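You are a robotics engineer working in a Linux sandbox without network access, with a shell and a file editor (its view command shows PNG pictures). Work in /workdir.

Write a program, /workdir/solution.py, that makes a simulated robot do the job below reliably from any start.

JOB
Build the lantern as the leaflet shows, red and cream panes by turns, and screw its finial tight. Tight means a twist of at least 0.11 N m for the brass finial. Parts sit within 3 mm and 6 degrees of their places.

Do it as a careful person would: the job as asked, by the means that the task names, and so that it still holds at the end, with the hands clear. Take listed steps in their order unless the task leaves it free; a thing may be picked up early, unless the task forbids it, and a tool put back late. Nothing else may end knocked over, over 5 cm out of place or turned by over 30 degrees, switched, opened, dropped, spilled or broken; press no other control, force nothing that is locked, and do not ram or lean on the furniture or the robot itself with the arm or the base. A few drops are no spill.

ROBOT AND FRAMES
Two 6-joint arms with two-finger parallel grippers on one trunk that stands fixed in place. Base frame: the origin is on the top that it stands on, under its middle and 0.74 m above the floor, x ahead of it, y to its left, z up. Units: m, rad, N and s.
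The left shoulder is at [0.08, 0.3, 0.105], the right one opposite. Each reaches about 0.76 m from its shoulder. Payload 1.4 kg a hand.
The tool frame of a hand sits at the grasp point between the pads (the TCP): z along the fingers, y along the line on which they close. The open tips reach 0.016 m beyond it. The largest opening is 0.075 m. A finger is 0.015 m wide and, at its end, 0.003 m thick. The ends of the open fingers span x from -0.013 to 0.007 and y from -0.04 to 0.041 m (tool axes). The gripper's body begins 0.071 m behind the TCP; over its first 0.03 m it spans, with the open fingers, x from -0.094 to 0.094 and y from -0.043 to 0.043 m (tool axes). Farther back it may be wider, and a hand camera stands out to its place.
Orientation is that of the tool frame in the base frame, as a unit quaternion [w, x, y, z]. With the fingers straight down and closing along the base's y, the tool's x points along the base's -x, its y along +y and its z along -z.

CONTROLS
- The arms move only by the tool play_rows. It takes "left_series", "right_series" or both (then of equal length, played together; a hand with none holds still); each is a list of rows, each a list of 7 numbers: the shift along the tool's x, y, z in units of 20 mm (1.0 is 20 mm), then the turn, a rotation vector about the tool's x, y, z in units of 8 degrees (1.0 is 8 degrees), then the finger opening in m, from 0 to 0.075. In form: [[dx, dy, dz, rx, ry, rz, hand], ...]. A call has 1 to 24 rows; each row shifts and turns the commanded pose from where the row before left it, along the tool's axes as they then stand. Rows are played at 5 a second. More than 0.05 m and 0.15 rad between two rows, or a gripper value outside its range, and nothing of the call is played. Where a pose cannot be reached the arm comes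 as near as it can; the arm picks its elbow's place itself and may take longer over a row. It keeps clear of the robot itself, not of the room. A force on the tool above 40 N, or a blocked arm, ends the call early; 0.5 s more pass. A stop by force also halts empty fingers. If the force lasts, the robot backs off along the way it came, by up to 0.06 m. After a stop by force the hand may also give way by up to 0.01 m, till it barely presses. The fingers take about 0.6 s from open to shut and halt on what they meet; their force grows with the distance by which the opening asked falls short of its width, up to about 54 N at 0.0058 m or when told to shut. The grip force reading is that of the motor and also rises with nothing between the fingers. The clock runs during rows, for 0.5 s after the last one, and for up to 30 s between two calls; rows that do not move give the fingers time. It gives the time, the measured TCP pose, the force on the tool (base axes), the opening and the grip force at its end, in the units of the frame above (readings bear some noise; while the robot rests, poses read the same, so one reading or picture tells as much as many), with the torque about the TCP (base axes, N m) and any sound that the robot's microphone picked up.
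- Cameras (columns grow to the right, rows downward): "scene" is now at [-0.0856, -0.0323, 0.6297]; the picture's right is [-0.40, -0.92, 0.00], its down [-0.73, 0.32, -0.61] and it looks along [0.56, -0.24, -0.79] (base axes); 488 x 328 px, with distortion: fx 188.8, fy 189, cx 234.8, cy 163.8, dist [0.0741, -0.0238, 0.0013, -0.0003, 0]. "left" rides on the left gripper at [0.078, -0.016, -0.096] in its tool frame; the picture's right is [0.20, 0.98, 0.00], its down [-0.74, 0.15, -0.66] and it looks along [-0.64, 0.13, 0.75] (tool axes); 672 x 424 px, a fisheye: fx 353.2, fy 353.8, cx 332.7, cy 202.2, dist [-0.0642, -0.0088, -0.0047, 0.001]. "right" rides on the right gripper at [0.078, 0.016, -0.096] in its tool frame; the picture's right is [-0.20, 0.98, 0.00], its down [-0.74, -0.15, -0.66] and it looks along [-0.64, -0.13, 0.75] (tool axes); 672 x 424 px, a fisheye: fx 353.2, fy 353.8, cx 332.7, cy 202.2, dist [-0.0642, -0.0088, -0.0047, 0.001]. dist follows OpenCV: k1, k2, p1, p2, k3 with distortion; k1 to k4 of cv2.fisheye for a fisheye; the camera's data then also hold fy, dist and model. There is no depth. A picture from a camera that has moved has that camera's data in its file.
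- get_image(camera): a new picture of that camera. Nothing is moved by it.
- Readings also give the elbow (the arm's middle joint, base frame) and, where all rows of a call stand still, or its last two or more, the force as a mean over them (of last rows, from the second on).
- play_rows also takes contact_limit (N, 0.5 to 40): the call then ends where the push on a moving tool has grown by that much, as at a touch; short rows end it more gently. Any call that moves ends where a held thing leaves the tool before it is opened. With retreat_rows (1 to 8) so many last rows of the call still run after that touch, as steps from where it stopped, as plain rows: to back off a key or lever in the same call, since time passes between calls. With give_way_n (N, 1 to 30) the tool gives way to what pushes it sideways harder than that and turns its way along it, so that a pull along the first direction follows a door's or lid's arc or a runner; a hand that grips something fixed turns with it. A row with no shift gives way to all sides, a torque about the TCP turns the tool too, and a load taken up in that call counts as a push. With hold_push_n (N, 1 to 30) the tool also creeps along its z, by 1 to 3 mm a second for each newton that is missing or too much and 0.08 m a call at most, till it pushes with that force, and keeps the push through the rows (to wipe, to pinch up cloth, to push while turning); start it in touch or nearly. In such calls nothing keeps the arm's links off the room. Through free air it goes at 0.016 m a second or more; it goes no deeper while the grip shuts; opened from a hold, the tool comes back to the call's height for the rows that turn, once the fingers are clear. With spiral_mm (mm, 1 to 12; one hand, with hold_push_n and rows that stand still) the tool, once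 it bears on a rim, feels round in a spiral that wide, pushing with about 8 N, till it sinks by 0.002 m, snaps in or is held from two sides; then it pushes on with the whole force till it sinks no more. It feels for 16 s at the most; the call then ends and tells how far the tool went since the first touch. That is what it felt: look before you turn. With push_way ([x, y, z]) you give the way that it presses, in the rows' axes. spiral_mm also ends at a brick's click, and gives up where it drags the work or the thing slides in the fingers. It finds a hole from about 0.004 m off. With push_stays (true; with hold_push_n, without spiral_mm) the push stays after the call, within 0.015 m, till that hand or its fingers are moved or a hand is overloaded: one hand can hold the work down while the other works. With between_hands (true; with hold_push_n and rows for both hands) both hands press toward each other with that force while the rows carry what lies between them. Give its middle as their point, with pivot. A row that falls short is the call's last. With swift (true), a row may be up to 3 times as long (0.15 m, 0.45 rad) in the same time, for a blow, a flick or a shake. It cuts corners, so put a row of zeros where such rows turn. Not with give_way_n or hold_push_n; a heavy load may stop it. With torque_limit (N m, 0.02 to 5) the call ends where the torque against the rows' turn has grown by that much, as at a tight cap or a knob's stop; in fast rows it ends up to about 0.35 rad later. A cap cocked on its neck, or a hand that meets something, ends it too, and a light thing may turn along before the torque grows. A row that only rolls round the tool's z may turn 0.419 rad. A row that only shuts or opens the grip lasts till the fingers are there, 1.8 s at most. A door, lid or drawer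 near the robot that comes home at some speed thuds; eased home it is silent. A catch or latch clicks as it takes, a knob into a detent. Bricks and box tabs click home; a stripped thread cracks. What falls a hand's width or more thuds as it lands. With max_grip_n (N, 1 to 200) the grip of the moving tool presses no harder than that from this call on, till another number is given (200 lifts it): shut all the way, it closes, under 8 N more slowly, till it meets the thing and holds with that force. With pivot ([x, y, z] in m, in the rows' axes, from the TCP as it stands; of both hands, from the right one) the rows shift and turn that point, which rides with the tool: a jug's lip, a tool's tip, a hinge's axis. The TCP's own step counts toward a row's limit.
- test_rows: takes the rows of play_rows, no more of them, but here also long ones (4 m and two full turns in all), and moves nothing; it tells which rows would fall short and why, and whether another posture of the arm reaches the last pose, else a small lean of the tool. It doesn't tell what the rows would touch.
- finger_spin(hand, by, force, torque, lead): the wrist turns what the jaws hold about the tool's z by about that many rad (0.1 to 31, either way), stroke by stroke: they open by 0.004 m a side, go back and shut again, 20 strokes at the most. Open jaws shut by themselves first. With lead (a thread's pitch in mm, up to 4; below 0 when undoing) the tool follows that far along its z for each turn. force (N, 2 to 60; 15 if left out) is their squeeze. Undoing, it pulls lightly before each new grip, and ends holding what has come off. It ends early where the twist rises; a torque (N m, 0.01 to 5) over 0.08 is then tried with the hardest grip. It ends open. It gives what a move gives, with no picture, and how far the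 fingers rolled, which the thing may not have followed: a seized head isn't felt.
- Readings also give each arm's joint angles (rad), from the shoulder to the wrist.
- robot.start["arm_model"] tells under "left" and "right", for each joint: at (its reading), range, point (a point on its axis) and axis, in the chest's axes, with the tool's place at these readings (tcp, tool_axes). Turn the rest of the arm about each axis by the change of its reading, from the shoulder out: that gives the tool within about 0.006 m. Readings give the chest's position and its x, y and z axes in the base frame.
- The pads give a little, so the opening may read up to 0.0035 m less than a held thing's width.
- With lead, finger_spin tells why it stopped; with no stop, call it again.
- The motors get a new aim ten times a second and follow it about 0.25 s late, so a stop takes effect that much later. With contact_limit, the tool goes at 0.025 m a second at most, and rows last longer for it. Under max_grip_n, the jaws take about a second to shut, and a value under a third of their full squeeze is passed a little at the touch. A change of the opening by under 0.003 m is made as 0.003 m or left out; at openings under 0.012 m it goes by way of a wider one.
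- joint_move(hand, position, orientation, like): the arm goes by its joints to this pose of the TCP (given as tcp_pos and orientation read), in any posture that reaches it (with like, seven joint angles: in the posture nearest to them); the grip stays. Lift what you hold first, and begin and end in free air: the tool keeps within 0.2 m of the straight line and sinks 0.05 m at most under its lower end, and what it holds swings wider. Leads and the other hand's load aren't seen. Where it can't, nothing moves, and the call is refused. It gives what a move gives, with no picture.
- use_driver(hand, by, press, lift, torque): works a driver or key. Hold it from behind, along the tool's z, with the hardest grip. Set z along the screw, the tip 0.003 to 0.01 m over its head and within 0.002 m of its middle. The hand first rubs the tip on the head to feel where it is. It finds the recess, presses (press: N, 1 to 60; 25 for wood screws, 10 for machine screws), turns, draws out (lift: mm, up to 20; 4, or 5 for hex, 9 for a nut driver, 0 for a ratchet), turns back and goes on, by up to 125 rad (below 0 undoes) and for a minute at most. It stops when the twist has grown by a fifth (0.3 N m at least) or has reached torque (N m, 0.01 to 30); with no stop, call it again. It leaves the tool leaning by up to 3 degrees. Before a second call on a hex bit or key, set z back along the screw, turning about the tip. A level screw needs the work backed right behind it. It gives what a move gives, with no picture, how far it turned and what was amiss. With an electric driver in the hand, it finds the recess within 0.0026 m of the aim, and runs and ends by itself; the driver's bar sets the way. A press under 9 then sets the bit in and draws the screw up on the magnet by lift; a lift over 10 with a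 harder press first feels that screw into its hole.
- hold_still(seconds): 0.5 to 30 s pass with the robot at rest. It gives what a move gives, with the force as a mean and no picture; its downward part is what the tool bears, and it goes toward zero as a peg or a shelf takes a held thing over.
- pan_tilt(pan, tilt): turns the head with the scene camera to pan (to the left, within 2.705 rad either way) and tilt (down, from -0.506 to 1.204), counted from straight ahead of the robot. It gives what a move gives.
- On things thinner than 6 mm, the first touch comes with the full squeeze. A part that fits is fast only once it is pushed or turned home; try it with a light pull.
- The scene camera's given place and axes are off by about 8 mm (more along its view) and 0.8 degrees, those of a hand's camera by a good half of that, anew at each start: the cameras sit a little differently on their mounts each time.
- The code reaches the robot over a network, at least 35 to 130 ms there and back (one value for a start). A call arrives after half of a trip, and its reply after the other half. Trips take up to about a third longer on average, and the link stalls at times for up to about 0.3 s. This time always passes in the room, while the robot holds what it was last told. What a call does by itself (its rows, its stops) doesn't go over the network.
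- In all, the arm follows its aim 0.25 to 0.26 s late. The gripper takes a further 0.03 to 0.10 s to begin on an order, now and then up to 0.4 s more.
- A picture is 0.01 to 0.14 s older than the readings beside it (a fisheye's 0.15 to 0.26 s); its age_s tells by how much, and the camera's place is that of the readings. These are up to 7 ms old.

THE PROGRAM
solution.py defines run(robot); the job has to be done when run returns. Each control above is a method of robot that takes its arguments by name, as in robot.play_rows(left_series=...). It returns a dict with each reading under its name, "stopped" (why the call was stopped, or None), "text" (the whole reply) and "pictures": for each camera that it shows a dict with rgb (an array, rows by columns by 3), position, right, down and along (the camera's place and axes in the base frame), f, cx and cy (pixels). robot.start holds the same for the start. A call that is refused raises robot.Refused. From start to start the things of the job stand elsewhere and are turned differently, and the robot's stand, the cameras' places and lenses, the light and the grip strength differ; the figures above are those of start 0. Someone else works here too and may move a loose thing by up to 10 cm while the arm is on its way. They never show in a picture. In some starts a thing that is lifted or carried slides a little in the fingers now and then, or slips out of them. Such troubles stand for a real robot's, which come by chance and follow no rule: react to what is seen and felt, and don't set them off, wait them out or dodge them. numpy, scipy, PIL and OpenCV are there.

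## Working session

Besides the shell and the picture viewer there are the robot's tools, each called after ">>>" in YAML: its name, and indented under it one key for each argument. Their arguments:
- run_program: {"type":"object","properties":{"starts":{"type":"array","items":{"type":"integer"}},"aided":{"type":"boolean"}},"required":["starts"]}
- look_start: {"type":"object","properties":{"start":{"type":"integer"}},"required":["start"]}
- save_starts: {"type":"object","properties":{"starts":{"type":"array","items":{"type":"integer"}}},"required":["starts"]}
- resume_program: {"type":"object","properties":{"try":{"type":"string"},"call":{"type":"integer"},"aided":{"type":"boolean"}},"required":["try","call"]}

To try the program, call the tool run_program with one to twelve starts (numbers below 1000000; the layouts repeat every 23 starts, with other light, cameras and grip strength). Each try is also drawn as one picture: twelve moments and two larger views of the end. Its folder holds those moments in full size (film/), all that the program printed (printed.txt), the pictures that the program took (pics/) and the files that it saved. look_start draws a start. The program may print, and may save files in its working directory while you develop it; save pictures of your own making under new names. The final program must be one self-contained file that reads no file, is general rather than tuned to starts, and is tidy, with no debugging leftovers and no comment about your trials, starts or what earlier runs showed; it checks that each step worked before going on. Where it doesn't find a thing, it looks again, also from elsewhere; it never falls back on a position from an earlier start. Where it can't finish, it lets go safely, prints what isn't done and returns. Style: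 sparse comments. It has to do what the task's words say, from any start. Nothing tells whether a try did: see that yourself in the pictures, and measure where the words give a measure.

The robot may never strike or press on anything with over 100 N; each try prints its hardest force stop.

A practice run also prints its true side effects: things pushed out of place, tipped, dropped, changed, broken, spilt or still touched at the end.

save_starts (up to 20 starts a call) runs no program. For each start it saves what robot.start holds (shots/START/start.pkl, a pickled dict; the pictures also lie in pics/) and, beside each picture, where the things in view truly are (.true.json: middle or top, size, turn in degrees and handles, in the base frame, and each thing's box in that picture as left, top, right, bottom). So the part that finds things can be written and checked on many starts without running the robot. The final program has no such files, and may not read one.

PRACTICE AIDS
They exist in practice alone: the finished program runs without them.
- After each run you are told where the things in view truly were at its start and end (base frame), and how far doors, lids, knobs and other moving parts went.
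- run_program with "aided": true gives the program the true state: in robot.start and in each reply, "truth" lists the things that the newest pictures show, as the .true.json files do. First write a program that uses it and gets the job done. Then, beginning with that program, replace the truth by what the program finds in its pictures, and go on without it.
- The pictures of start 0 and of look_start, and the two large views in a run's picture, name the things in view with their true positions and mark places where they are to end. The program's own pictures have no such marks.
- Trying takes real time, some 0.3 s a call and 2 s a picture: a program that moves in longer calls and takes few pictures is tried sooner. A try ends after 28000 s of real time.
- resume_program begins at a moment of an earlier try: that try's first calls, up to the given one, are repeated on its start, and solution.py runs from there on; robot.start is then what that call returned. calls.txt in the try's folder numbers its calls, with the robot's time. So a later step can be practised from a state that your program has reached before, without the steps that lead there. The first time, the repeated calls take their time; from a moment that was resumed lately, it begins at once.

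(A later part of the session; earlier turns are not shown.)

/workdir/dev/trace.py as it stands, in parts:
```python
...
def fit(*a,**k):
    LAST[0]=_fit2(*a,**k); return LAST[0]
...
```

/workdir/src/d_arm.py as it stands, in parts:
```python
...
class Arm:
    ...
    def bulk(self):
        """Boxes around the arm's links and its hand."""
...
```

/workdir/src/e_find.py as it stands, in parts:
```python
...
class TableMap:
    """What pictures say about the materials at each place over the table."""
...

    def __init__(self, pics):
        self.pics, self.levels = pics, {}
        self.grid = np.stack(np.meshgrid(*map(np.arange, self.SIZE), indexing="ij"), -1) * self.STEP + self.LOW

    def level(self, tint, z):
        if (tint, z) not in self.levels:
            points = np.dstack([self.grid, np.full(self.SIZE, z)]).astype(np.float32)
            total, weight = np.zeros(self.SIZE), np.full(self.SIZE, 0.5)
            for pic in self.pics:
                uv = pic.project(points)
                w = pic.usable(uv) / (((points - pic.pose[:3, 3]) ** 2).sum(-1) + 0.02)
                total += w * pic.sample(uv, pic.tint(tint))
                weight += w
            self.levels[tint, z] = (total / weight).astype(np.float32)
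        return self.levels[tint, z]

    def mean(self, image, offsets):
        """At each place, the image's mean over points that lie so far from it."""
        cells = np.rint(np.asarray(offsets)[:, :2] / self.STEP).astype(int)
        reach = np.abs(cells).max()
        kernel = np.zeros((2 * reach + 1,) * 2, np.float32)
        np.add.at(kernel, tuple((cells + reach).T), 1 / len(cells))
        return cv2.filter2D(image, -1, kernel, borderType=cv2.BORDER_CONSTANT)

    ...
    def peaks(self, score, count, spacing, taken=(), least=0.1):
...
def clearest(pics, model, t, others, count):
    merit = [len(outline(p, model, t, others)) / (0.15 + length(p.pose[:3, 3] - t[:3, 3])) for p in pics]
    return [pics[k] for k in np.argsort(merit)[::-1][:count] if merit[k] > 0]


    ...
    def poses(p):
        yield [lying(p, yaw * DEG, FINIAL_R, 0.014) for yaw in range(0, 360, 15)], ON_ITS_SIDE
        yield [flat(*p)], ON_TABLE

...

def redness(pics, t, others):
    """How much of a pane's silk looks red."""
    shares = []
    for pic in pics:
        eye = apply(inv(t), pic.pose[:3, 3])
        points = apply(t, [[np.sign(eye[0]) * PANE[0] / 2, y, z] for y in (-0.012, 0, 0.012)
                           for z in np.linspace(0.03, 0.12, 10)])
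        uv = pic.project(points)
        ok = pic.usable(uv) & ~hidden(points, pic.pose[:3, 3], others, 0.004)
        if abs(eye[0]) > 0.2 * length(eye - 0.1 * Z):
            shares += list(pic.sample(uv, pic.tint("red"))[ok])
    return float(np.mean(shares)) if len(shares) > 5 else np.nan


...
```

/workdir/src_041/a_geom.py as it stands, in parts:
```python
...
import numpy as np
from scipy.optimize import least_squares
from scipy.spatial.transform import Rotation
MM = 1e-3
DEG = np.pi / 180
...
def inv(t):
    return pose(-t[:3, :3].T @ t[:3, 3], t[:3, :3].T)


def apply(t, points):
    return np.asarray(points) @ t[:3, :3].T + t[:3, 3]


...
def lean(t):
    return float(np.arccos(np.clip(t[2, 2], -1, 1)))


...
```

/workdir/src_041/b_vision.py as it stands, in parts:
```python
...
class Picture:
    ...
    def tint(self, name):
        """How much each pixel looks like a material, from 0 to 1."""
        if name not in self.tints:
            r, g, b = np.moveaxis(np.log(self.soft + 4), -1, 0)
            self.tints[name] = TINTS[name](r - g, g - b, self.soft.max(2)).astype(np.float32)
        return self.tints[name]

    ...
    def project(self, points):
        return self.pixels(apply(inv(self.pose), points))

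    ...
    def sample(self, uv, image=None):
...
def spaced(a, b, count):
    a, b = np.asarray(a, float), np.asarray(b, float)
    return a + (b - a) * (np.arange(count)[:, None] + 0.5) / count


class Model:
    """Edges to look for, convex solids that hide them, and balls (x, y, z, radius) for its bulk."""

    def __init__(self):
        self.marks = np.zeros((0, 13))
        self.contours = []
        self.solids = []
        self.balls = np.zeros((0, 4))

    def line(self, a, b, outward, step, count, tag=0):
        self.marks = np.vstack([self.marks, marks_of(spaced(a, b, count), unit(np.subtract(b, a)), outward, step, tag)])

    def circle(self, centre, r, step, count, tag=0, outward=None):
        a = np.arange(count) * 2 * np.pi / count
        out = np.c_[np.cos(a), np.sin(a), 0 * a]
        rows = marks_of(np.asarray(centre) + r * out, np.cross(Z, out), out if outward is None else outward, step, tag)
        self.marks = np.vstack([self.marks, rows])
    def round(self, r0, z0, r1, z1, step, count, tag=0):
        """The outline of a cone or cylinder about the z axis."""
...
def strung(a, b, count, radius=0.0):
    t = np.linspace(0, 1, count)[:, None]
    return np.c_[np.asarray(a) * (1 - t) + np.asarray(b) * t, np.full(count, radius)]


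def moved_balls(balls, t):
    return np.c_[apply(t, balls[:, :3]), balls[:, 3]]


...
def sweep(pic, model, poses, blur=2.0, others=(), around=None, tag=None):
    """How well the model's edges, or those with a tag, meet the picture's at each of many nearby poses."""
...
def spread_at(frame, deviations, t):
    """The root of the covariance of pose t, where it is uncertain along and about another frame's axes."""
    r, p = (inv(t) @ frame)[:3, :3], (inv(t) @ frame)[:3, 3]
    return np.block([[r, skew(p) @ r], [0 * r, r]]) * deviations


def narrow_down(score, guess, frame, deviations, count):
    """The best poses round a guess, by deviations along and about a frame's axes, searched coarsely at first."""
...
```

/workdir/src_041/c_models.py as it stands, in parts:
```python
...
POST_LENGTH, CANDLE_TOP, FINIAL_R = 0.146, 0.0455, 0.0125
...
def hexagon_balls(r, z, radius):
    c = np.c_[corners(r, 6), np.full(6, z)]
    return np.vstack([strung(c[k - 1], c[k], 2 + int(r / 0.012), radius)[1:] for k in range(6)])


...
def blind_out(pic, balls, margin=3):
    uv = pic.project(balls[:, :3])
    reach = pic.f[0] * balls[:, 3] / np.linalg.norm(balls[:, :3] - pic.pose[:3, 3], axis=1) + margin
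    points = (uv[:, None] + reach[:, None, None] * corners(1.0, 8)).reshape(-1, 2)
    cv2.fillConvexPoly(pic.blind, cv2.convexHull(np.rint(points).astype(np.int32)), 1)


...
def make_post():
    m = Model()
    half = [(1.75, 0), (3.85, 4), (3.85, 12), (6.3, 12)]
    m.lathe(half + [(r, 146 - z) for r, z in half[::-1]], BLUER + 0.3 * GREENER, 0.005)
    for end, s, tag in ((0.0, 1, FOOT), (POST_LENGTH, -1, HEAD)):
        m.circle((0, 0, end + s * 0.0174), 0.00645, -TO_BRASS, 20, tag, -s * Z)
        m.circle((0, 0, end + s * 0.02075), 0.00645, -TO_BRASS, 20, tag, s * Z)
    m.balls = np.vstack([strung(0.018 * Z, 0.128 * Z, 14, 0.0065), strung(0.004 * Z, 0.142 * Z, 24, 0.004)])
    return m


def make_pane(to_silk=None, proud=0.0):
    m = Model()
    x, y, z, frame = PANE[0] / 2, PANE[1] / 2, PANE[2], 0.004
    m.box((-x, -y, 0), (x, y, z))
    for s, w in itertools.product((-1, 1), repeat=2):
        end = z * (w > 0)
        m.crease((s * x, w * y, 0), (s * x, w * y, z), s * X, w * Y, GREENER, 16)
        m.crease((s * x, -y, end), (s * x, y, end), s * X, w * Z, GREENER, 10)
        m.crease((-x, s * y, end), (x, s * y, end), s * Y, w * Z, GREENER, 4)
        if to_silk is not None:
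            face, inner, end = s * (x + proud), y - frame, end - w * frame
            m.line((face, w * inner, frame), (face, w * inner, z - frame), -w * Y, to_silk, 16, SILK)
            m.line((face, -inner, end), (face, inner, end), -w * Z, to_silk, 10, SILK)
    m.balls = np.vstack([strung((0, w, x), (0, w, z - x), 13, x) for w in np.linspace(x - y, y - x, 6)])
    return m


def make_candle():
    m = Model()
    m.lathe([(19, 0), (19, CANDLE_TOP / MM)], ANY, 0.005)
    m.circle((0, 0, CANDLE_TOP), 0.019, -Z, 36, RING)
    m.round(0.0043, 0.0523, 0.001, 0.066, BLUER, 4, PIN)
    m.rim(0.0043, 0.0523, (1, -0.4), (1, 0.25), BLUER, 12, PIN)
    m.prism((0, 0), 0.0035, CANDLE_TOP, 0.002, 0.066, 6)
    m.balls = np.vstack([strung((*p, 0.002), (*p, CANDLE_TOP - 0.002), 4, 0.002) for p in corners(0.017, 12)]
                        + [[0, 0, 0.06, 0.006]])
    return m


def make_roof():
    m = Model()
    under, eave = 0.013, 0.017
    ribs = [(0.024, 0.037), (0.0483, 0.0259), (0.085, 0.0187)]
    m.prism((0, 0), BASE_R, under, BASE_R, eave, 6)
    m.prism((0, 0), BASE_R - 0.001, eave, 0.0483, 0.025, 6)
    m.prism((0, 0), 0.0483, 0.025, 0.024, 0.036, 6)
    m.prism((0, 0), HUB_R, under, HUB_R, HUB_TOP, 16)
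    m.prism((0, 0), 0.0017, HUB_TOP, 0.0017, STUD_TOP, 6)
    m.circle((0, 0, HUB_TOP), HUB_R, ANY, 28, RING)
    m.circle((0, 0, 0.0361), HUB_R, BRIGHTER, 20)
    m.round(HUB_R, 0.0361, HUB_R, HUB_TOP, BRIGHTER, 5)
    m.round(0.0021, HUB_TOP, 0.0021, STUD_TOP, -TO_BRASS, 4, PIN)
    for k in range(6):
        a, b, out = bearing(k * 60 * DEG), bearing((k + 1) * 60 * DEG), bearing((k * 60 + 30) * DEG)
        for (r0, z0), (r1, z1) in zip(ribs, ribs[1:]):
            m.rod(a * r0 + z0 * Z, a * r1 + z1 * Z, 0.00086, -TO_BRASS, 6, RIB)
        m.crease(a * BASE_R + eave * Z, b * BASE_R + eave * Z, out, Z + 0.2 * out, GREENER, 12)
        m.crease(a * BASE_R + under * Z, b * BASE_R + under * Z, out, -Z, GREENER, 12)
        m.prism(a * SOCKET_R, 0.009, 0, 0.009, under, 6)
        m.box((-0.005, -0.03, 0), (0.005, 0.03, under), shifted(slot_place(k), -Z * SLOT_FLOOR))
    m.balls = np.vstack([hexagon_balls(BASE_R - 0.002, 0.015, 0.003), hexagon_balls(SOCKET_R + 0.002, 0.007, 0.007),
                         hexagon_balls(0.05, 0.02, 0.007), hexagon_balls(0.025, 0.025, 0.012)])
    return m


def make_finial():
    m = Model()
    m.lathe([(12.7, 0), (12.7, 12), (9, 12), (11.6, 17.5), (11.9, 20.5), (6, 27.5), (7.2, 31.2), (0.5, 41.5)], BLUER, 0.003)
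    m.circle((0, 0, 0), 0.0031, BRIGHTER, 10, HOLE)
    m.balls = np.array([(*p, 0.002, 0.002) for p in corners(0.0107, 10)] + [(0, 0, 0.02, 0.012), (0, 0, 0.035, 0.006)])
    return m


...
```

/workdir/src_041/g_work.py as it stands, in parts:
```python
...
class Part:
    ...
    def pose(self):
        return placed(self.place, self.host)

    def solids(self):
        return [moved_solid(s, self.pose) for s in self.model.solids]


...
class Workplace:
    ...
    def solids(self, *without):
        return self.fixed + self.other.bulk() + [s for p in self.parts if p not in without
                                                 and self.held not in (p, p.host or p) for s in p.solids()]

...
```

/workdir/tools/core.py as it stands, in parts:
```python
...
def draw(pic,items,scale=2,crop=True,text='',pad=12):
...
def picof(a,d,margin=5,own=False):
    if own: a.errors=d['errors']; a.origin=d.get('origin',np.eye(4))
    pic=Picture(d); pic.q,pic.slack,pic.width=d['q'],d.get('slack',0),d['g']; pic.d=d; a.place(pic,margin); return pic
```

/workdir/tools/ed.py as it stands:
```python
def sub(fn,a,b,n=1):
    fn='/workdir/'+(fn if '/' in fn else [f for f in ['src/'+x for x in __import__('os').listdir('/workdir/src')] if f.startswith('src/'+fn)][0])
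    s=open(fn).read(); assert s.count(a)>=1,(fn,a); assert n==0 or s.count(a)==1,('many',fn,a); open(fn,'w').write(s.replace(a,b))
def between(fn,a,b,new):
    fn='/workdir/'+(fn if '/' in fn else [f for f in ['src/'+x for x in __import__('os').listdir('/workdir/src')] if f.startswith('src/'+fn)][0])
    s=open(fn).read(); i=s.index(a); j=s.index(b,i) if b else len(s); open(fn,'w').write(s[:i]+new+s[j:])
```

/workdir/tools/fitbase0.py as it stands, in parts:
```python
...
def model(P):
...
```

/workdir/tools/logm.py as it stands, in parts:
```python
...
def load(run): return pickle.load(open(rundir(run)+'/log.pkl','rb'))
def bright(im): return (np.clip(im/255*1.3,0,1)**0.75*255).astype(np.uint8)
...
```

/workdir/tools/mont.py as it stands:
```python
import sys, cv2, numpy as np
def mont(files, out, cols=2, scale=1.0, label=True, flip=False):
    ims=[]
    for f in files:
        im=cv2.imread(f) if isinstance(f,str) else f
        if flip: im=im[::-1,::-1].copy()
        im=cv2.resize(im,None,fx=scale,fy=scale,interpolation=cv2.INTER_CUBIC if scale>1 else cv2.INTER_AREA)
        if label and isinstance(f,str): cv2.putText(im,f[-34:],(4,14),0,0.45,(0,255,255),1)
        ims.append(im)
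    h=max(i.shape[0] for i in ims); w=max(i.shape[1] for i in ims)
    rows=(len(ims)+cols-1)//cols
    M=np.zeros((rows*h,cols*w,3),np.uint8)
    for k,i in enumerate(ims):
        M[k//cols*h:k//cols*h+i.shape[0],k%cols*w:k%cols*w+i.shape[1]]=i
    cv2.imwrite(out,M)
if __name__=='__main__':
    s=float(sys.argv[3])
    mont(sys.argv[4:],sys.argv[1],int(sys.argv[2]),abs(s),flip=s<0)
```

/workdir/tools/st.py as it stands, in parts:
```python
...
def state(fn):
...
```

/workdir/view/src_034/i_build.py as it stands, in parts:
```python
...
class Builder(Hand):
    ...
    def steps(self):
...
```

View /workdir/view/a.png

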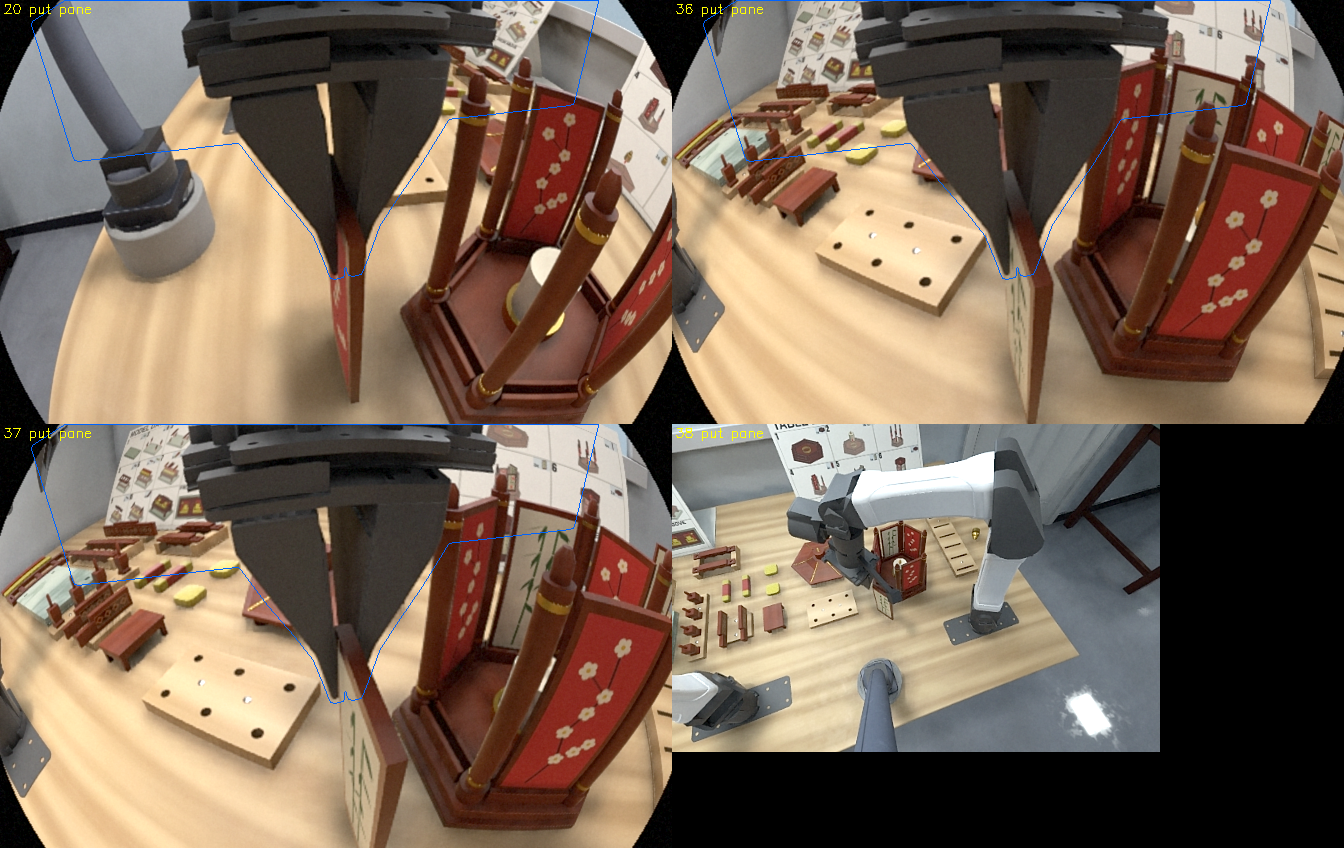

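```bash
cd /workdir; python3 - <<'E'
import sys; sys.path.insert(0,'tools')
from ed import *
between('e_',"    beyond = np.flatnonzero(","    return steps[first + np.gradient","""    if len(uv) < 3:
        return None
    runs = np.flatnonzero(np.diff(np.r_[False, pic.sample(uv, pic.tint("wood")).max(1) > 0.5, False])).reshape(-1, 2)
    end = runs[np.diff(runs).argmax(), 1] if len(runs) else 0
    if end == len(uv):
        return None
    first = max(end - 6, 0)
""")
E
grep -l -i "left the\|slipped\|leaves\|thud" runs/*/trace.txt runs/*/printed.txt 2>/dev/null; grep -h -i "left the\|slipped\|thud" runs/*/trace.txt runs/*/printed.txt | cut -c1-220 | sort | uniq -c | sort -rn | head -20; ls runs | tr '\n' ' '
```

```text
runs/026_start0/trace.txt
runs/040_start17/trace.txt
runs/026_start0/printed.txt
      1    end [-3.2  1.9  2.2] lean 0.3 yaw 47.2 lag [0. 0. 0. 0. 0. 0.] F [ 2.4 -0.9  0.6] T [ 0.1  -0.05  0.06] 0.0239 t1350 c904 stopped in row 4 (right hand): the held thing left the tool; the commanded pose is now the meas
      1    end [-1.6  0.7  4.2] lean 1.0 yaw 16.8 lag [0. 0. 0. 0. 0. 0.] F [ 0.7 -0.5  0.9] T [0.   0.01 0.04] 0.0252 t1372 c913 stopped in row 16 (right hand): the held thing left the tool; the commanded pose is now the measur
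      1    [resume 1371.6] stopped in row 16 (right hand): the held thing left the tool; the commanded pose is now the measured one stopped in row 16 (right hand): the held thing left the tool; the commanded pose is now the meas
      1    [resume 1349.7] stopped in row 4 (right hand): the held thing left the tool; the commanded pose is now the measured one stopped in row 4 (right hand): the held thing left the tool; the commanded pose is now the measur
      1    [put pane 761.1] stopped in row 6 (right hand): the held thing left the tool; the commanded pose is now the measured one
004_start0 005_start0 006_start0 006_start3 007_start0 008_start0 009_start0 010_start0 010_start11 010_start15 010_start16 010_start17 010_start2 011_start16 012_start0 013_start16 014_start16 015_start0 016_start0 017_start0 018_start0 019_start0 020_start0 021_start0 022_start0 023_start0 024_start0 025_start0 026_start0 027_start0 028_start0 029_start0 030_start0 031_start0 032_start0 033_start0 034_start11 034_start2 034_start3 034_start5 034_start7 034_start8 035_start2 036_start8 037_start8 038_start8 039_start8 040_start14 040_start15 040_start16 040_start17 040_start2 040_start24 040_start27 040_start3 041_start17 041_start2 042_start17 
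```

```bash
cd /workdir; grep -n -B12 -A8 "left the tool" runs/040_start17/trace.txt | cut -c1-200; grep -n "SLID\|slid [1-9]" runs/04[01]*/trace.txt | cut -c1-170 | head -40; tail -3 runs/040_start17/printed.txt | cut -c1-300
```

```text
149-  lantern 87 [ 0.3  0.   0.3 -0.  -0.1  0. ] 0.68/541 true-est [ 1.2 -4.4 -0.1]
150-  held 87 [-0.2  0.4 -2.7 -2.6 -0.  -0. ] 0.38/26 kept true-est [-2.7 -2.4 -0.7] tilt 1/0.4
151-  lower [ 1.2  0.1 16.6] -> [ 0.8  0.6 13.4] False F 2.6 t708 c582
152-  lower [-0.8 -3.2 16.4] -> [-0.3 -2.8  7.8] True F -0.6 t717 c594
153-  lower [-0.1 -3.3  1. ] -> [ 0.2 -3.   0.5] False F 2.8 t721 c597
154-  lantern 88 [ 0.3  0.6 -0.1 -0.  -0.1 -0. ] 0.78/545 true-est [ 1.3 -5.  -0. ]
155-  DONE  true-est [ 0.2 -0.5 -0.1] tilt 0/0.2
156-TAKE pane [ 315.8 -327.9] tilt 15 h 0.122 t735 c603
157-  see 89 [-0.6  1.6 -0.1 -0.1  2.2  0.3] 0.74/98 true-est [ 0.9 -0.7  0.2] tilt 2/2.3
158-  see 90 [ 0.2 -1.2 -0.2 -0.1 -0.1 -0.2] 0.84/82 true-est [0.8 0.4 0.4] tilt 2/2.2
159-  taken  0.0041 51.0
160- PUT t751 c612
161:   [put pane 761.1] stopped in row 6 (right hand): the held thing left the tool; the commanded pose is now the measured one
162-  DONE the hand was stopped on its way no truth
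163-! Trouble('the hand was stopped on its way') t761 c613 < work:2148 build_frame:1972 fill:1934 install:1928 put:1825 travel:1411
164-* regain t761 c613
165-! Lost('the pane is not where it was') t762 c614 < regain:2127 check_grip:1743
166-* regain t762 c614
167-  locate base  [ 0.2 -1.2  0.3 -0.   0.1 -0.1] None true-est [-0.9  0.8 -0.3] tilt 0/0.2
168-  locate roof  [-2.3  0.8  0.   0.  -0.   0.1] None true-est [2.2 1.5 0. ] tilt 0/0.0
169-  locate finial  [ 1.1  1.1  2.3 -0.   0.   0. ] None true-est [1.9 0.9 2.1] tilt 90/89.9
runs/041_start17/trace.txt:59:  held 44 slid 1.0 [ 0.  0. -0.  0.  0.  0.] 0.83/105 kept true-est [-0.2  0.6  0.3] tilt 0/0.5
runs/041_start17/trace.txt:61:  held 45 slid 1.2 [ 0.  0. -0.  0.  0.  0.] 0.75/105 kept true-est [-0.2  0.4 -0.2] tilt 1/0.4
runs/041_start17/trace.txt:69:  held 49 slid 1.0 [-0.4  0.4 -0.  -0.2  0.   0.1] 0.57/107 used true-est [ 1.5  0.8 -0.8] tilt 0/0.5
runs/041_start17/trace.txt:75:  held 51 slid 3.7 [-3.2 -0.2  4.8  0.2  1.5 -0.2] 0.53/104 used true-est [-2.2 -1.4  2.8] tilt 1/2.4
runs/041_start17/trace.txt:97:  held 61 slid 1.7 [-1.2  0.3  0.3  0.1 -0.2 -0. ] 0.85/79 used true-est [-1.4  0.4 -1.1] tilt 0/0.9
runs/041_start17/trace.txt:101:  held 62 slid 2.1 [-0.3 -0.1  0.4 -0.1 -0.7  0. ] 0.55/82 used true-est [-2.3 -0.7 -0. ] tilt 1/0.6
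runs/041_start17/trace.txt:180:  held 94 slid 17.5 [10.1  0.6  9.1 -0.4  3.   0.7] patt 0.70 0.77 used true-est [ 7.6  4.8 12.8] tilt 0/3.1
runs/041_start17/trace.txt:242:  held 110 slid 12.1 [ 1.4 -0.  11.9  0.2 -0.2 -0.8] patt 0.69 0.73 used true-est [ 2.4  3.2 17.7] tilt 1/0.7
runs/041_start17/trace.txt:319:  held 130 slid 3.1 [ 2.6  0.6  2.3 -0.  -0.4  0.2] patt 0.82 0.92 used true-est [ 2.9 -1.5 -3.9] tilt 1/0.5
runs/041_start17/trace.txt:355:  held 145 slid 9.2 [ 3.7  0.5  5.  -0.1  2.1  0.8] patt 0.75 0.91 used true-est [  8.1  -4.5 -12.9] tilt 2/2.2
runs/041_start2/trace.txt:41:  held 37 slid 1.0 [ 0.5  0.3  0.3 -0.1  0.1  0. ] 0.76/107 used true-est [-10.6  -9.1  -0.8] tilt 0/0.4
runs/041_start2/trace.txt:75:  held 51 slid 4.3 [-3.6 -0.1  5.2  0.   1.4  0. ] 0.58/106 used true-est [-15.1  -9.6   4.7] tilt 0/1.4
runs/041_start2/trace.txt:87:  held 57 slid 1.5 [ 0.2  0.2 -1.5 -0.  -0.1  0. ] 0.74/107 used true-est [-9.4 -9.2  1. ] tilt 0/0.2
runs/041_start2/trace.txt:101:  held 63 slid 1.1 [-0.6  0.4 -0.4 -0.2  0.1  0.1] 0.78/109 used true-est [-9.1 -8.7 -0.4] tilt 0/0.8
runs/041_start2/trace.txt:173:  held 94 slid 6.7 [ 4.2  0.2  1.8  0.1  1.3 -0.7] patt 0.71 0.74 used true-est [-7.8 -6.3  4.6] tilt 0/1.3
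runs/041_start2/trace.txt:313:  held 147 slid 2.1 [-0.9  0.1  1.2  0.  -1.8  0.1] 0.66/50 used true-est [-16.8  -8.8  -2.2] tilt 91/87.4
runs/041_start2/trace.txt:317:  held 148 slid 1.2 [-0.  0. -0.  0.  0.  0.] 0.66/53 kept true-est [-13.1  -9.4  -1.4] tilt 4/0.2
runs/041_start2/trace.txt:319:  held 149 slid 1.4 [-0.  0. -0.  0.  0.  0.] 0.73/52 kept true-est [-13.2  -8.7  -0.6] tilt 4/0.7
Setback: the pane is not to be seen.
Not done: 1 x roof not fitted, 1 x finial not fitted, 4 x pane not fitted, finial not tight.
t806 c644
```

View /workdir/runs/040_start17/film.png

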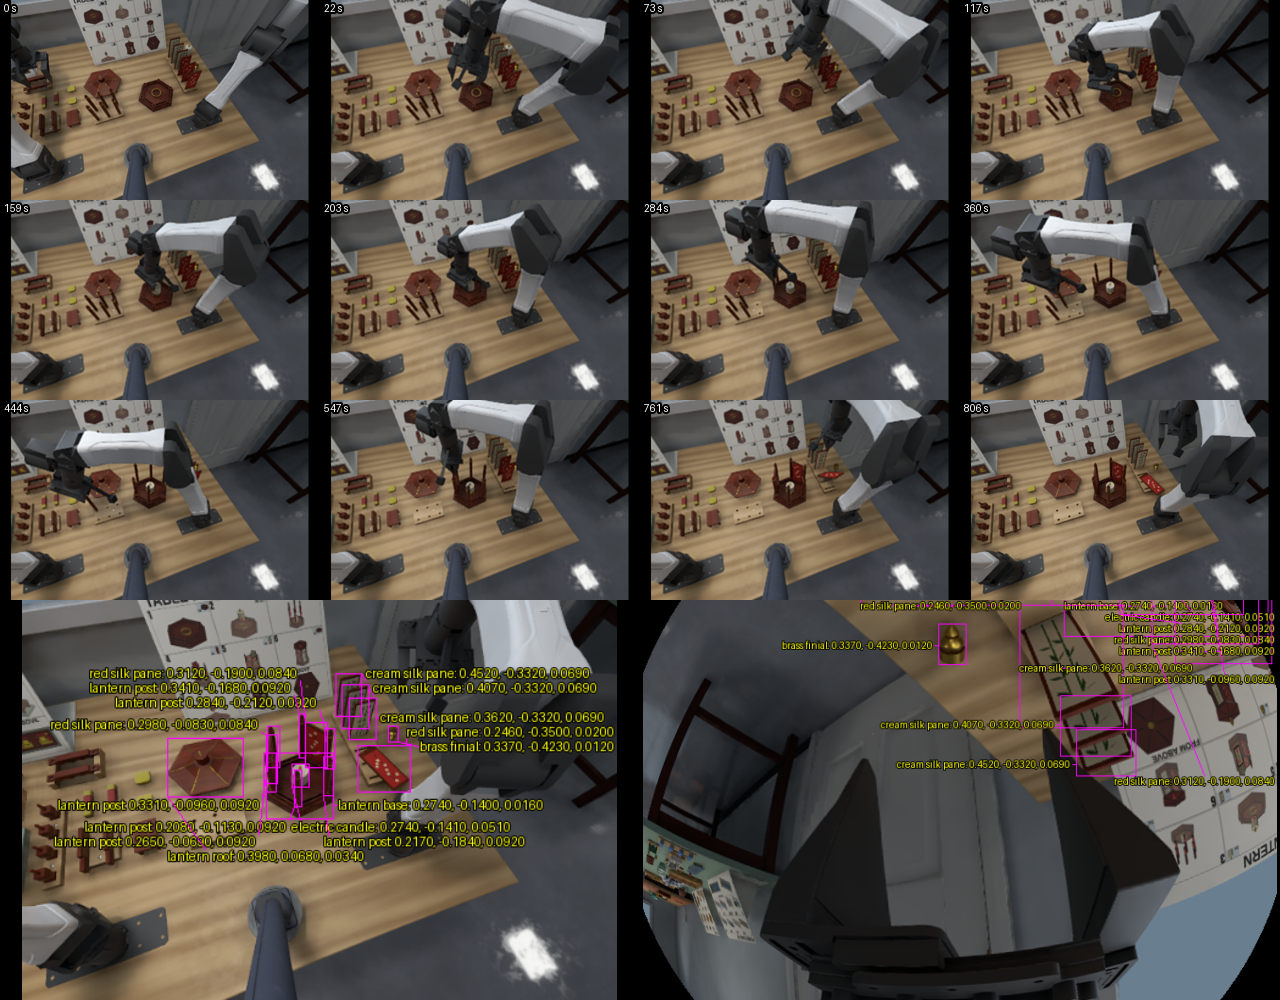

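```bash
cd /workdir; cat tools/logm.py; ls runs/040_start17/*.pkl | tr '\n' ' '; python3 - <<'E'
import sys; sys.path.insert(0,'tools')
from core import *
L=load('040.17'); print(len(L))
for i,d in enumerate(L):
    if i>88: print(i,d['name'],d['cam'],[ (t['centre'],t['yaw'],t['tilt'],t.get('size')) for t in d['truth'] if t['name']=='red silk pane' and t['tilt']>20])
print([t for t in L[-1]['truth'] if t['name']=='red silk pane'])
d=pickle.load(open('runs/040_start17/state_c614.pkl','rb')); print(d.keys()); print([(n,m,h) for n,m,t,h in d['parts']], d['held'])
E
```

```text
import sys,pickle,glob,cv2,numpy as np
sys.path.insert(0,'/workdir/tools')
from mont import mont
# logm.py run[.start] out cols scale idx[:x0,y0,x1,y1]...
def rundir(run):
    r,*s=str(run).split('.')
    return sorted(glob.glob(f'/workdir/runs/{int(r):03d}_*'+('start'+s[0] if s else '')))[0]
def load(run): return pickle.load(open(rundir(run)+'/log.pkl','rb'))
def bright(im): return (np.clip(im/255*1.3,0,1)**0.75*255).astype(np.uint8)
if __name__=='__main__':
    L=load(sys.argv[1]); ims=[]
    idx=sys.argv[5:] or [str(i) for i in range(len(L))]
    for a in idx:
        i,*b=a.split(':'); d=L[int(i)]
        im=bright(d['rgb'][...,::-1])
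        if d['cam']!='scene': im=im[::-1,::-1]
        if b: x0,y0,x1,y1=map(int,b[0].split(',')); im=im[y0:y1,x0:x1]
        im=cv2.resize(im,None,fx=float(sys.argv[4]),fy=float(sys.argv[4]),interpolation=cv2.INTER_CUBIC if float(sys.argv[4])>1 else cv2.INTER_AREA)
        cv2.putText(im,f"{i} {d['name']}",(4,14),0,0.5,(0,255,255),1); ims.append(im)
    mont(ims,sys.argv[2],int(sys.argv[3]),1)
runs/040_start17/log.pkl runs/040_start17/rec.pkl runs/040_start17/state_c111.pkl runs/040_start17/state_c141.pkl runs/040_start17/state_c182.pkl runs/040_start17/state_c212.pkl runs/040_start17/state_c246.pkl runs/040_start17/state_c283.pkl runs/040_start17/state_c324.pkl runs/040_start17/state_c392.pkl runs/040_start17/state_c438.pkl runs/040_start17/state_c603.pkl runs/040_start17/state_c613.pkl runs/040_start17/state_c614.pkl runs/040_start17/state_c642.pkl runs/040_start17/state_c70.pkl 105
89 take pane right []
90 take pane right []
91 regain right [([0.246, -0.35, 0.02], -75.0, 90, [0.052, 0.005, 0.132])]
92 regain right [([0.246, -0.35, 0.02], -75.0, 90, [0.052, 0.005, 0.132])]
93 regain right [([0.246, -0.35, 0.02], -75.0, 90, [0.052, 0.005, 0.132])]
94 regain right [([0.246, -0.35, 0.02], -75.0, 90, [0.052, 0.005, 0.132])]
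95 regain right [([0.246, -0.35, 0.02], -75.0, 90, [0.052, 0.005, 0.132])]
96 regain right [([0.246, -0.35, 0.02], -75.0, 90, [0.052, 0.005, 0.132])]
97 regain right [([0.246, -0.35, 0.02], -75.0, 90, [0.052, 0.005, 0.132])]
98 regain right [([0.246, -0.35, 0.02], -75.0, 90, [0.052, 0.005, 0.132])]
99 regain right [([0.246, -0.35, 0.02], -75.0, 90, [0.052, 0.005, 0.132])]
100 regain right [([0.246, -0.35, 0.02], -75.0, 90, [0.052, 0.005, 0.132])]
101 regain right [([0.246, -0.35, 0.02], -75.0, 90, [0.052, 0.005, 0.132])]
102 regain right [([0.246, -0.35, 0.02], -75.0, 90, [0.052, 0.005, 0.132])]
103 regain right [([0.246, -0.35, 0.02], -75.0, 90, [0.052, 0.005, 0.132])]
104 stand_down scene [([0.246, -0.35, 0.02], -75.0, 90, [0.052, 0.005, 0.132])]
[{'name': 'red silk pane', 'centre': [0.298, -0.083, 0.084], 'size': [0.052, 0.005, 0.132], 'yaw': -23.0, 'tilt': 0, 'foot_top_z': [0.018, 0.15]}, {'name': 'red silk pane', 'centre': [0.312, -0.19, 0.084], 'size': [0.052, 0.005, 0.132], 'yaw': 37.0, 'tilt': 0, 'foot_top_z': [0.018, 0.15]}, {'name': 'red silk pane', 'centre': [0.246, -0.35, 0.02], 'size': [0.052, 0.005, 0.132], 'yaw': -75.0, 'tilt': 90, 'foot_top_z': [0.017, 0.022]}]
dict_keys(['arms', 'extra', 'errors', 'slack', 'opening', 'fixed', 'off', 'held', 'in_hand', 'parts'])
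[('base', 'BASE', None), ('roof', 'ROOF', None), ('candle', 'CANDLE', 0), ('finial', 'FINIAL', None), ('post', 'POST', 0), ('post', 'POST', 0), ('post', 'POST', 0), ('post', 'POST', 0), ('post', 'POST', 0), ('post', 'POST', 0), ('pane', 'RED', 0), ('pane', 'RED', 0), ('pane', 'RED', None), ('pane', 'CREAM', None), ('pane', 'CREAM', None), ('pane', 'CREAM', None)] None
```

```bash
cd /workdir; python3 - <<'E'
import sys; sys.path.insert(0,'tools')
from ed import *
sub('a_',"from scipy.optimize","from scipy.ndimage import gaussian_filter, map_coordinates\nfrom scipy.optimize")
sub('b_','''    """Edges to look for, convex solids that hide them, and balls (x, y, z, radius) for its bulk."""

    def __init__(self):
        self.marks = np.zeros((0, 13))
        self.contours = []
        self.solids = []
        self.balls = np.zeros((0, 4))
''','''    """Edges to look for, convex solids that hide them, balls (x, y, z, radius) for its bulk, and points of a tint."""

    def __init__(self, tint="wood"):
        self.marks = np.zeros((0, 13))
        self.contours = []
        self.solids = []
        self.balls = np.zeros((0, 4))
        self.tint, self.tinted = tint, np.zeros((0, 3))
''')
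sub('c_',"""strung(0.004 * Z, 0.142 * Z, 24, 0.004)])
""","""strung(0.004 * Z, 0.142 * Z, 24, 0.004)])
    m.tinted = spaced(0 * Z, POST_LENGTH * Z, 30)
""")
sub('c_',"""for w in np.linspace(x - y, y - x, 6)])
""","""for w in np.linspace(x - y, y - x, 6)])
    m.tinted = m.balls[(np.abs(m.balls[:, 1]) > y - frame) | (np.abs(m.balls[:, 2] - z / 2) > z / 2 - frame), :3]
""")
sub('c_',"""def make_candle():
    m = Model()""","""def make_candle():
    m = Model("white")""")
sub('c_',"""                        + [[0, 0, 0.06, 0.006]])
""","""                        + [[0, 0, 0.06, 0.006]])
    m.tinted = m.balls[:-1, :3]
""")
sub('c_',"""hexagon_balls(0.025, 0.025, 0.012)])
""","""hexagon_balls(0.025, 0.025, 0.012)])
    m.tinted = m.balls[:, :3]
""")
sub('c_',"""def make_finial():
    m = Model()""","""def make_finial():
    m = Model("brass")""")
sub('c_',"""(0, 0, 0.035, 0.006)])
""","""(0, 0, 0.035, 0.006)])
    m.tinted = np.vstack([m.balls[:10, :3], spaced(0.01 * Z, 0.038 * Z, 10)])
""")
sub('e_',"""    def __init__(self, pics):
        self.pics, self.levels = pics, {}""","""    def __init__(self, pics, doubt=0.5):
        self.pics, self.doubt, self.levels = pics, doubt, {}""")
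sub('e_',"np.full(self.SIZE, 0.5)","np.full(self.SIZE, float(self.doubt))")
sub('e_',"def redness(pics",'''def strays(pics, model, known, near):
    """Rough poses of a part that may lie in any way, from its tint where the known balls don't account for it."""
    views = [copy.copy(pic) for pic in pics]
    for view in views:
        view.blind = view.blind.copy()
        for balls in known:
            blind_out(view, balls, 2)
    table, cell = TableMap(views, 15), np.array([TableMap.STEP, TableMap.STEP, 0.005])
    first = np.r_[TableMap.LOW, cell[2] / 2]
    volume = np.dstack([table.level(model.tint, z) for z in np.arange(first[2], 0.18, cell[2])])
    blurred = functools.lru_cache(None)(lambda size: gaussian_filter(volume, size * MM / cell, mode="nearest"))
    contrast = functools.lru_cache(None)(lambda blur: blurred(blur - 1.5) - 0.7 * blurred(20))

    def score(poses, blur, _):
        points = model.tinted @ poses[:, :3, :3].transpose(0, 2, 1) + poses[:, None, :3, 3]
        values = map_coordinates(contrast(blur), np.moveaxis((points - first) / cell, -1, 0), order=1, mode="nearest")
        return 3 * (values - 60 * np.maximum(first[2] - points[..., 2], 0)).mean(1)

    options = []
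    far = 0.5 * np.linalg.norm(table.grid - near[:2], axis=-1)
    for p, at in table.peaks(contrast(5).max(2) - far, 10, 0.035, least=-1):
        seed = np.r_[p, first[2] + cell[2] * contrast(5)[at].argmax()]
        t = pose(seed - model.tinted.mean(0))
        for wide in (1.0, 0.3):
            t = narrow_down(score, t, pose(apply(t, model.tinted.mean(0))), np.repeat([0.03, 1.6], 3) * wide, 8000)[0]
        options.append((score(t[None], 2.5, None)[0] / 3 - far[at], t))
    return [t for _, t in sorted(options, key=lambda o: -o[0])]


def refine(pics, model, t, others):
    """Fits a model whose rough pose may be off in any direction, in several pictures at once."""
    pics = clearest(pics, model, t, others, 5)
    frame, deviations = t @ pose(model.tinted.mean(0)), np.repeat([4 * MM, 4 * DEG], 3)
    t = narrow_down(lambda poses, blur, best: sum(sweep(pic, model, poses, 0.6 * blur, others, best) for pic in pics)
                    + np.zeros(len(poses)), t, frame, deviations, 600)[0]
    root = spread_at(frame, deviations / 2, t)
    return fit(pics, model, t, root @ root.T, (4, 3, 2, 2, 1.5), others)


def redness(pics''')
E
cat > tools/stray1.py <<'E'
from st import *
import time
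w=state('/workdir/runs/040_start17/state_c614.pkl'); L=load('040.17')
a=w.arm; pics=[picof(a,d,6,own=True) for d in L[91:104]]
a.q=pics[-1].q
part=w.panes[2]; t0=time.time()
known=[moved_balls(p.model.balls,p.pose) for p in w.parts if p is not part]
ts=strays(pics,part.model,known,np.array([.3,-.3])); print(time.time()-t0)
for t in ts[:5]:
    t0=time.time(); f=refine(pics,part.model,t,w.solids(part))
    print((apply(t,Z*.066)*1e3).round(1),round(lean(t)/DEG),'->',(apply(f.pose,Z*.066)*1e3).round(1),round(lean(f.pose)/DEG,1),f.pose[2,:3].round(3),'%.2f/%d'%(f.match,f.seen),'%.1fs'%(time.time()-t0))
f=refine(pics,part.model,ts[0],w.solids(part))
ims=[draw(p,[(part.model,f.pose)],2,True) for p in clearest(pics,part.model,f.pose,w.solids(part),6)]
mont(ims,'/workdir/view/a.png',3,1)
E
cd tools; python3 stray1.py
```

```text
9.713862657546997
[ 243.7 -345.5   19.6] 92 -> [ 244.3 -345.3   19.8] 90.3 [ 1.     0.018 -0.005] 0.58/523 0.6s
[ 244.  -345.6   19.6] 89 -> [ 244.3 -345.3   19.8] 89.7 [-1.     0.019  0.005] 0.58/523 0.6s
[ 244.4 -345.4   20.3] 91 -> [ 244.3 -345.3   19.8] 90.3 [ 1.     0.02  -0.005] 0.58/524 0.6s
[ 244.7 -345.6   19.7] 89 -> [ 244.3 -345.5   19.9] 89.7 [-1.     0.009  0.005] 0.55/520 0.6s
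[ 244.3 -345.6   20.6] 89 -> [ 244.3 -345.3   19.8] 89.7 [ 1.    -0.02   0.005] 0.58/523 0.6s
```

View /workdir/view/a.png

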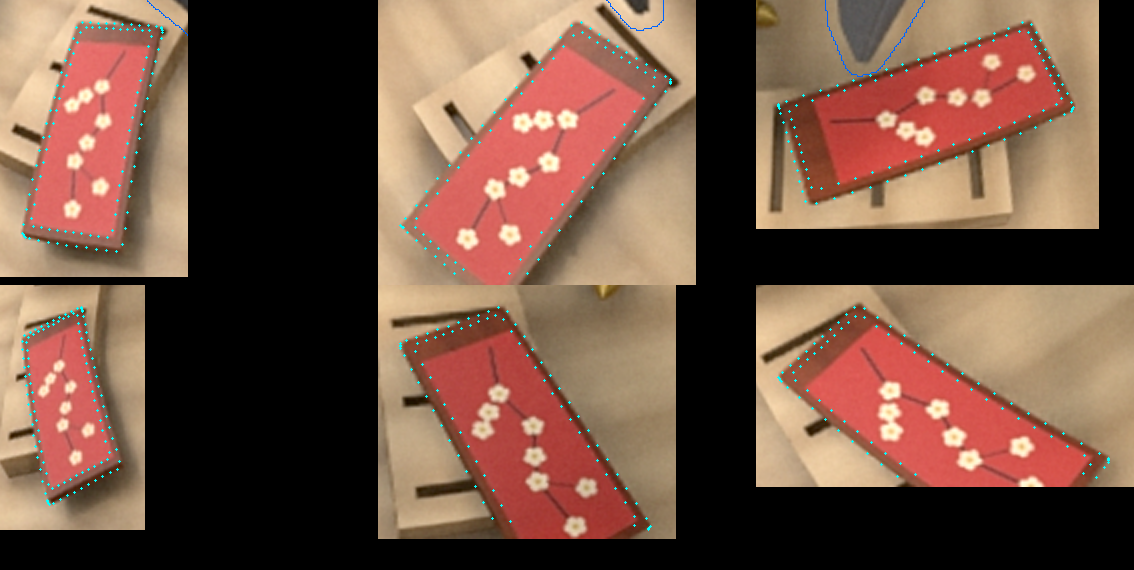

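```bash
cd /workdir/tools; cat >> stray1.py <<'E'
zs=np.arange(-.004,.136,.00025); ys=np.arange(-.03,.03,.00025); ims=[]
for p in clearest(pics,part.model,f.pose,w.solids(part),3):
    s=np.sign(apply(inv(f.pose),p.pose[:3,3])[0])
    g=np.stack(np.meshgrid([s*.0027],ys,zs,indexing='ij'),-1)[0]
    im=p.sample(p.project(apply(f.pose,g)),p.rgb); ims.append(bright(im[...,::-1]))
    r=np.log(im[40:200,:,0]/im[40:200,:,1]); r=np.median(r,0); gr=np.gradient(np.median(im[40:200,:,0],0)); 
    k=np.argsort(-abs(gr))[:24]; print(sorted((zs[k]*1e3).round(1)))
mont(ims,'/workdir/view/a.png',1,1)
E
python3 stray1.py | tail -3 | sed 's/np.float64//g'
```

```text
[(-1.0), (-0.7), (-0.5), (-0.2), (0.0), (0.3), (3.8), (4.0), (4.3), (4.5), (4.8), (5.0), (5.3), (5.5), (116.5), (116.8), (117.0), (117.3), (117.5), (117.8), (118.0), (118.3), (131.0), (132.8)]
[(4.8), (5.0), (5.3), (116.5), (116.8), (117.0), (117.3), (117.5), (117.8), (118.0), (118.3), (131.3), (131.5), (131.8), (132.0), (132.3), (132.5), (132.8), (134.5), (134.8), (135.0), (135.3), (135.5), (135.8)]
[(-1.2), (-1.0), (-0.7), (-0.5), (-0.2), (3.5), (3.8), (4.0), (4.3), (4.5), (115.5), (115.8), (116.0), (116.3), (116.5), (130.5), (130.8), (131.0), (131.3), (134.8), (135.0), (135.3), (135.5), (135.8)]
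```

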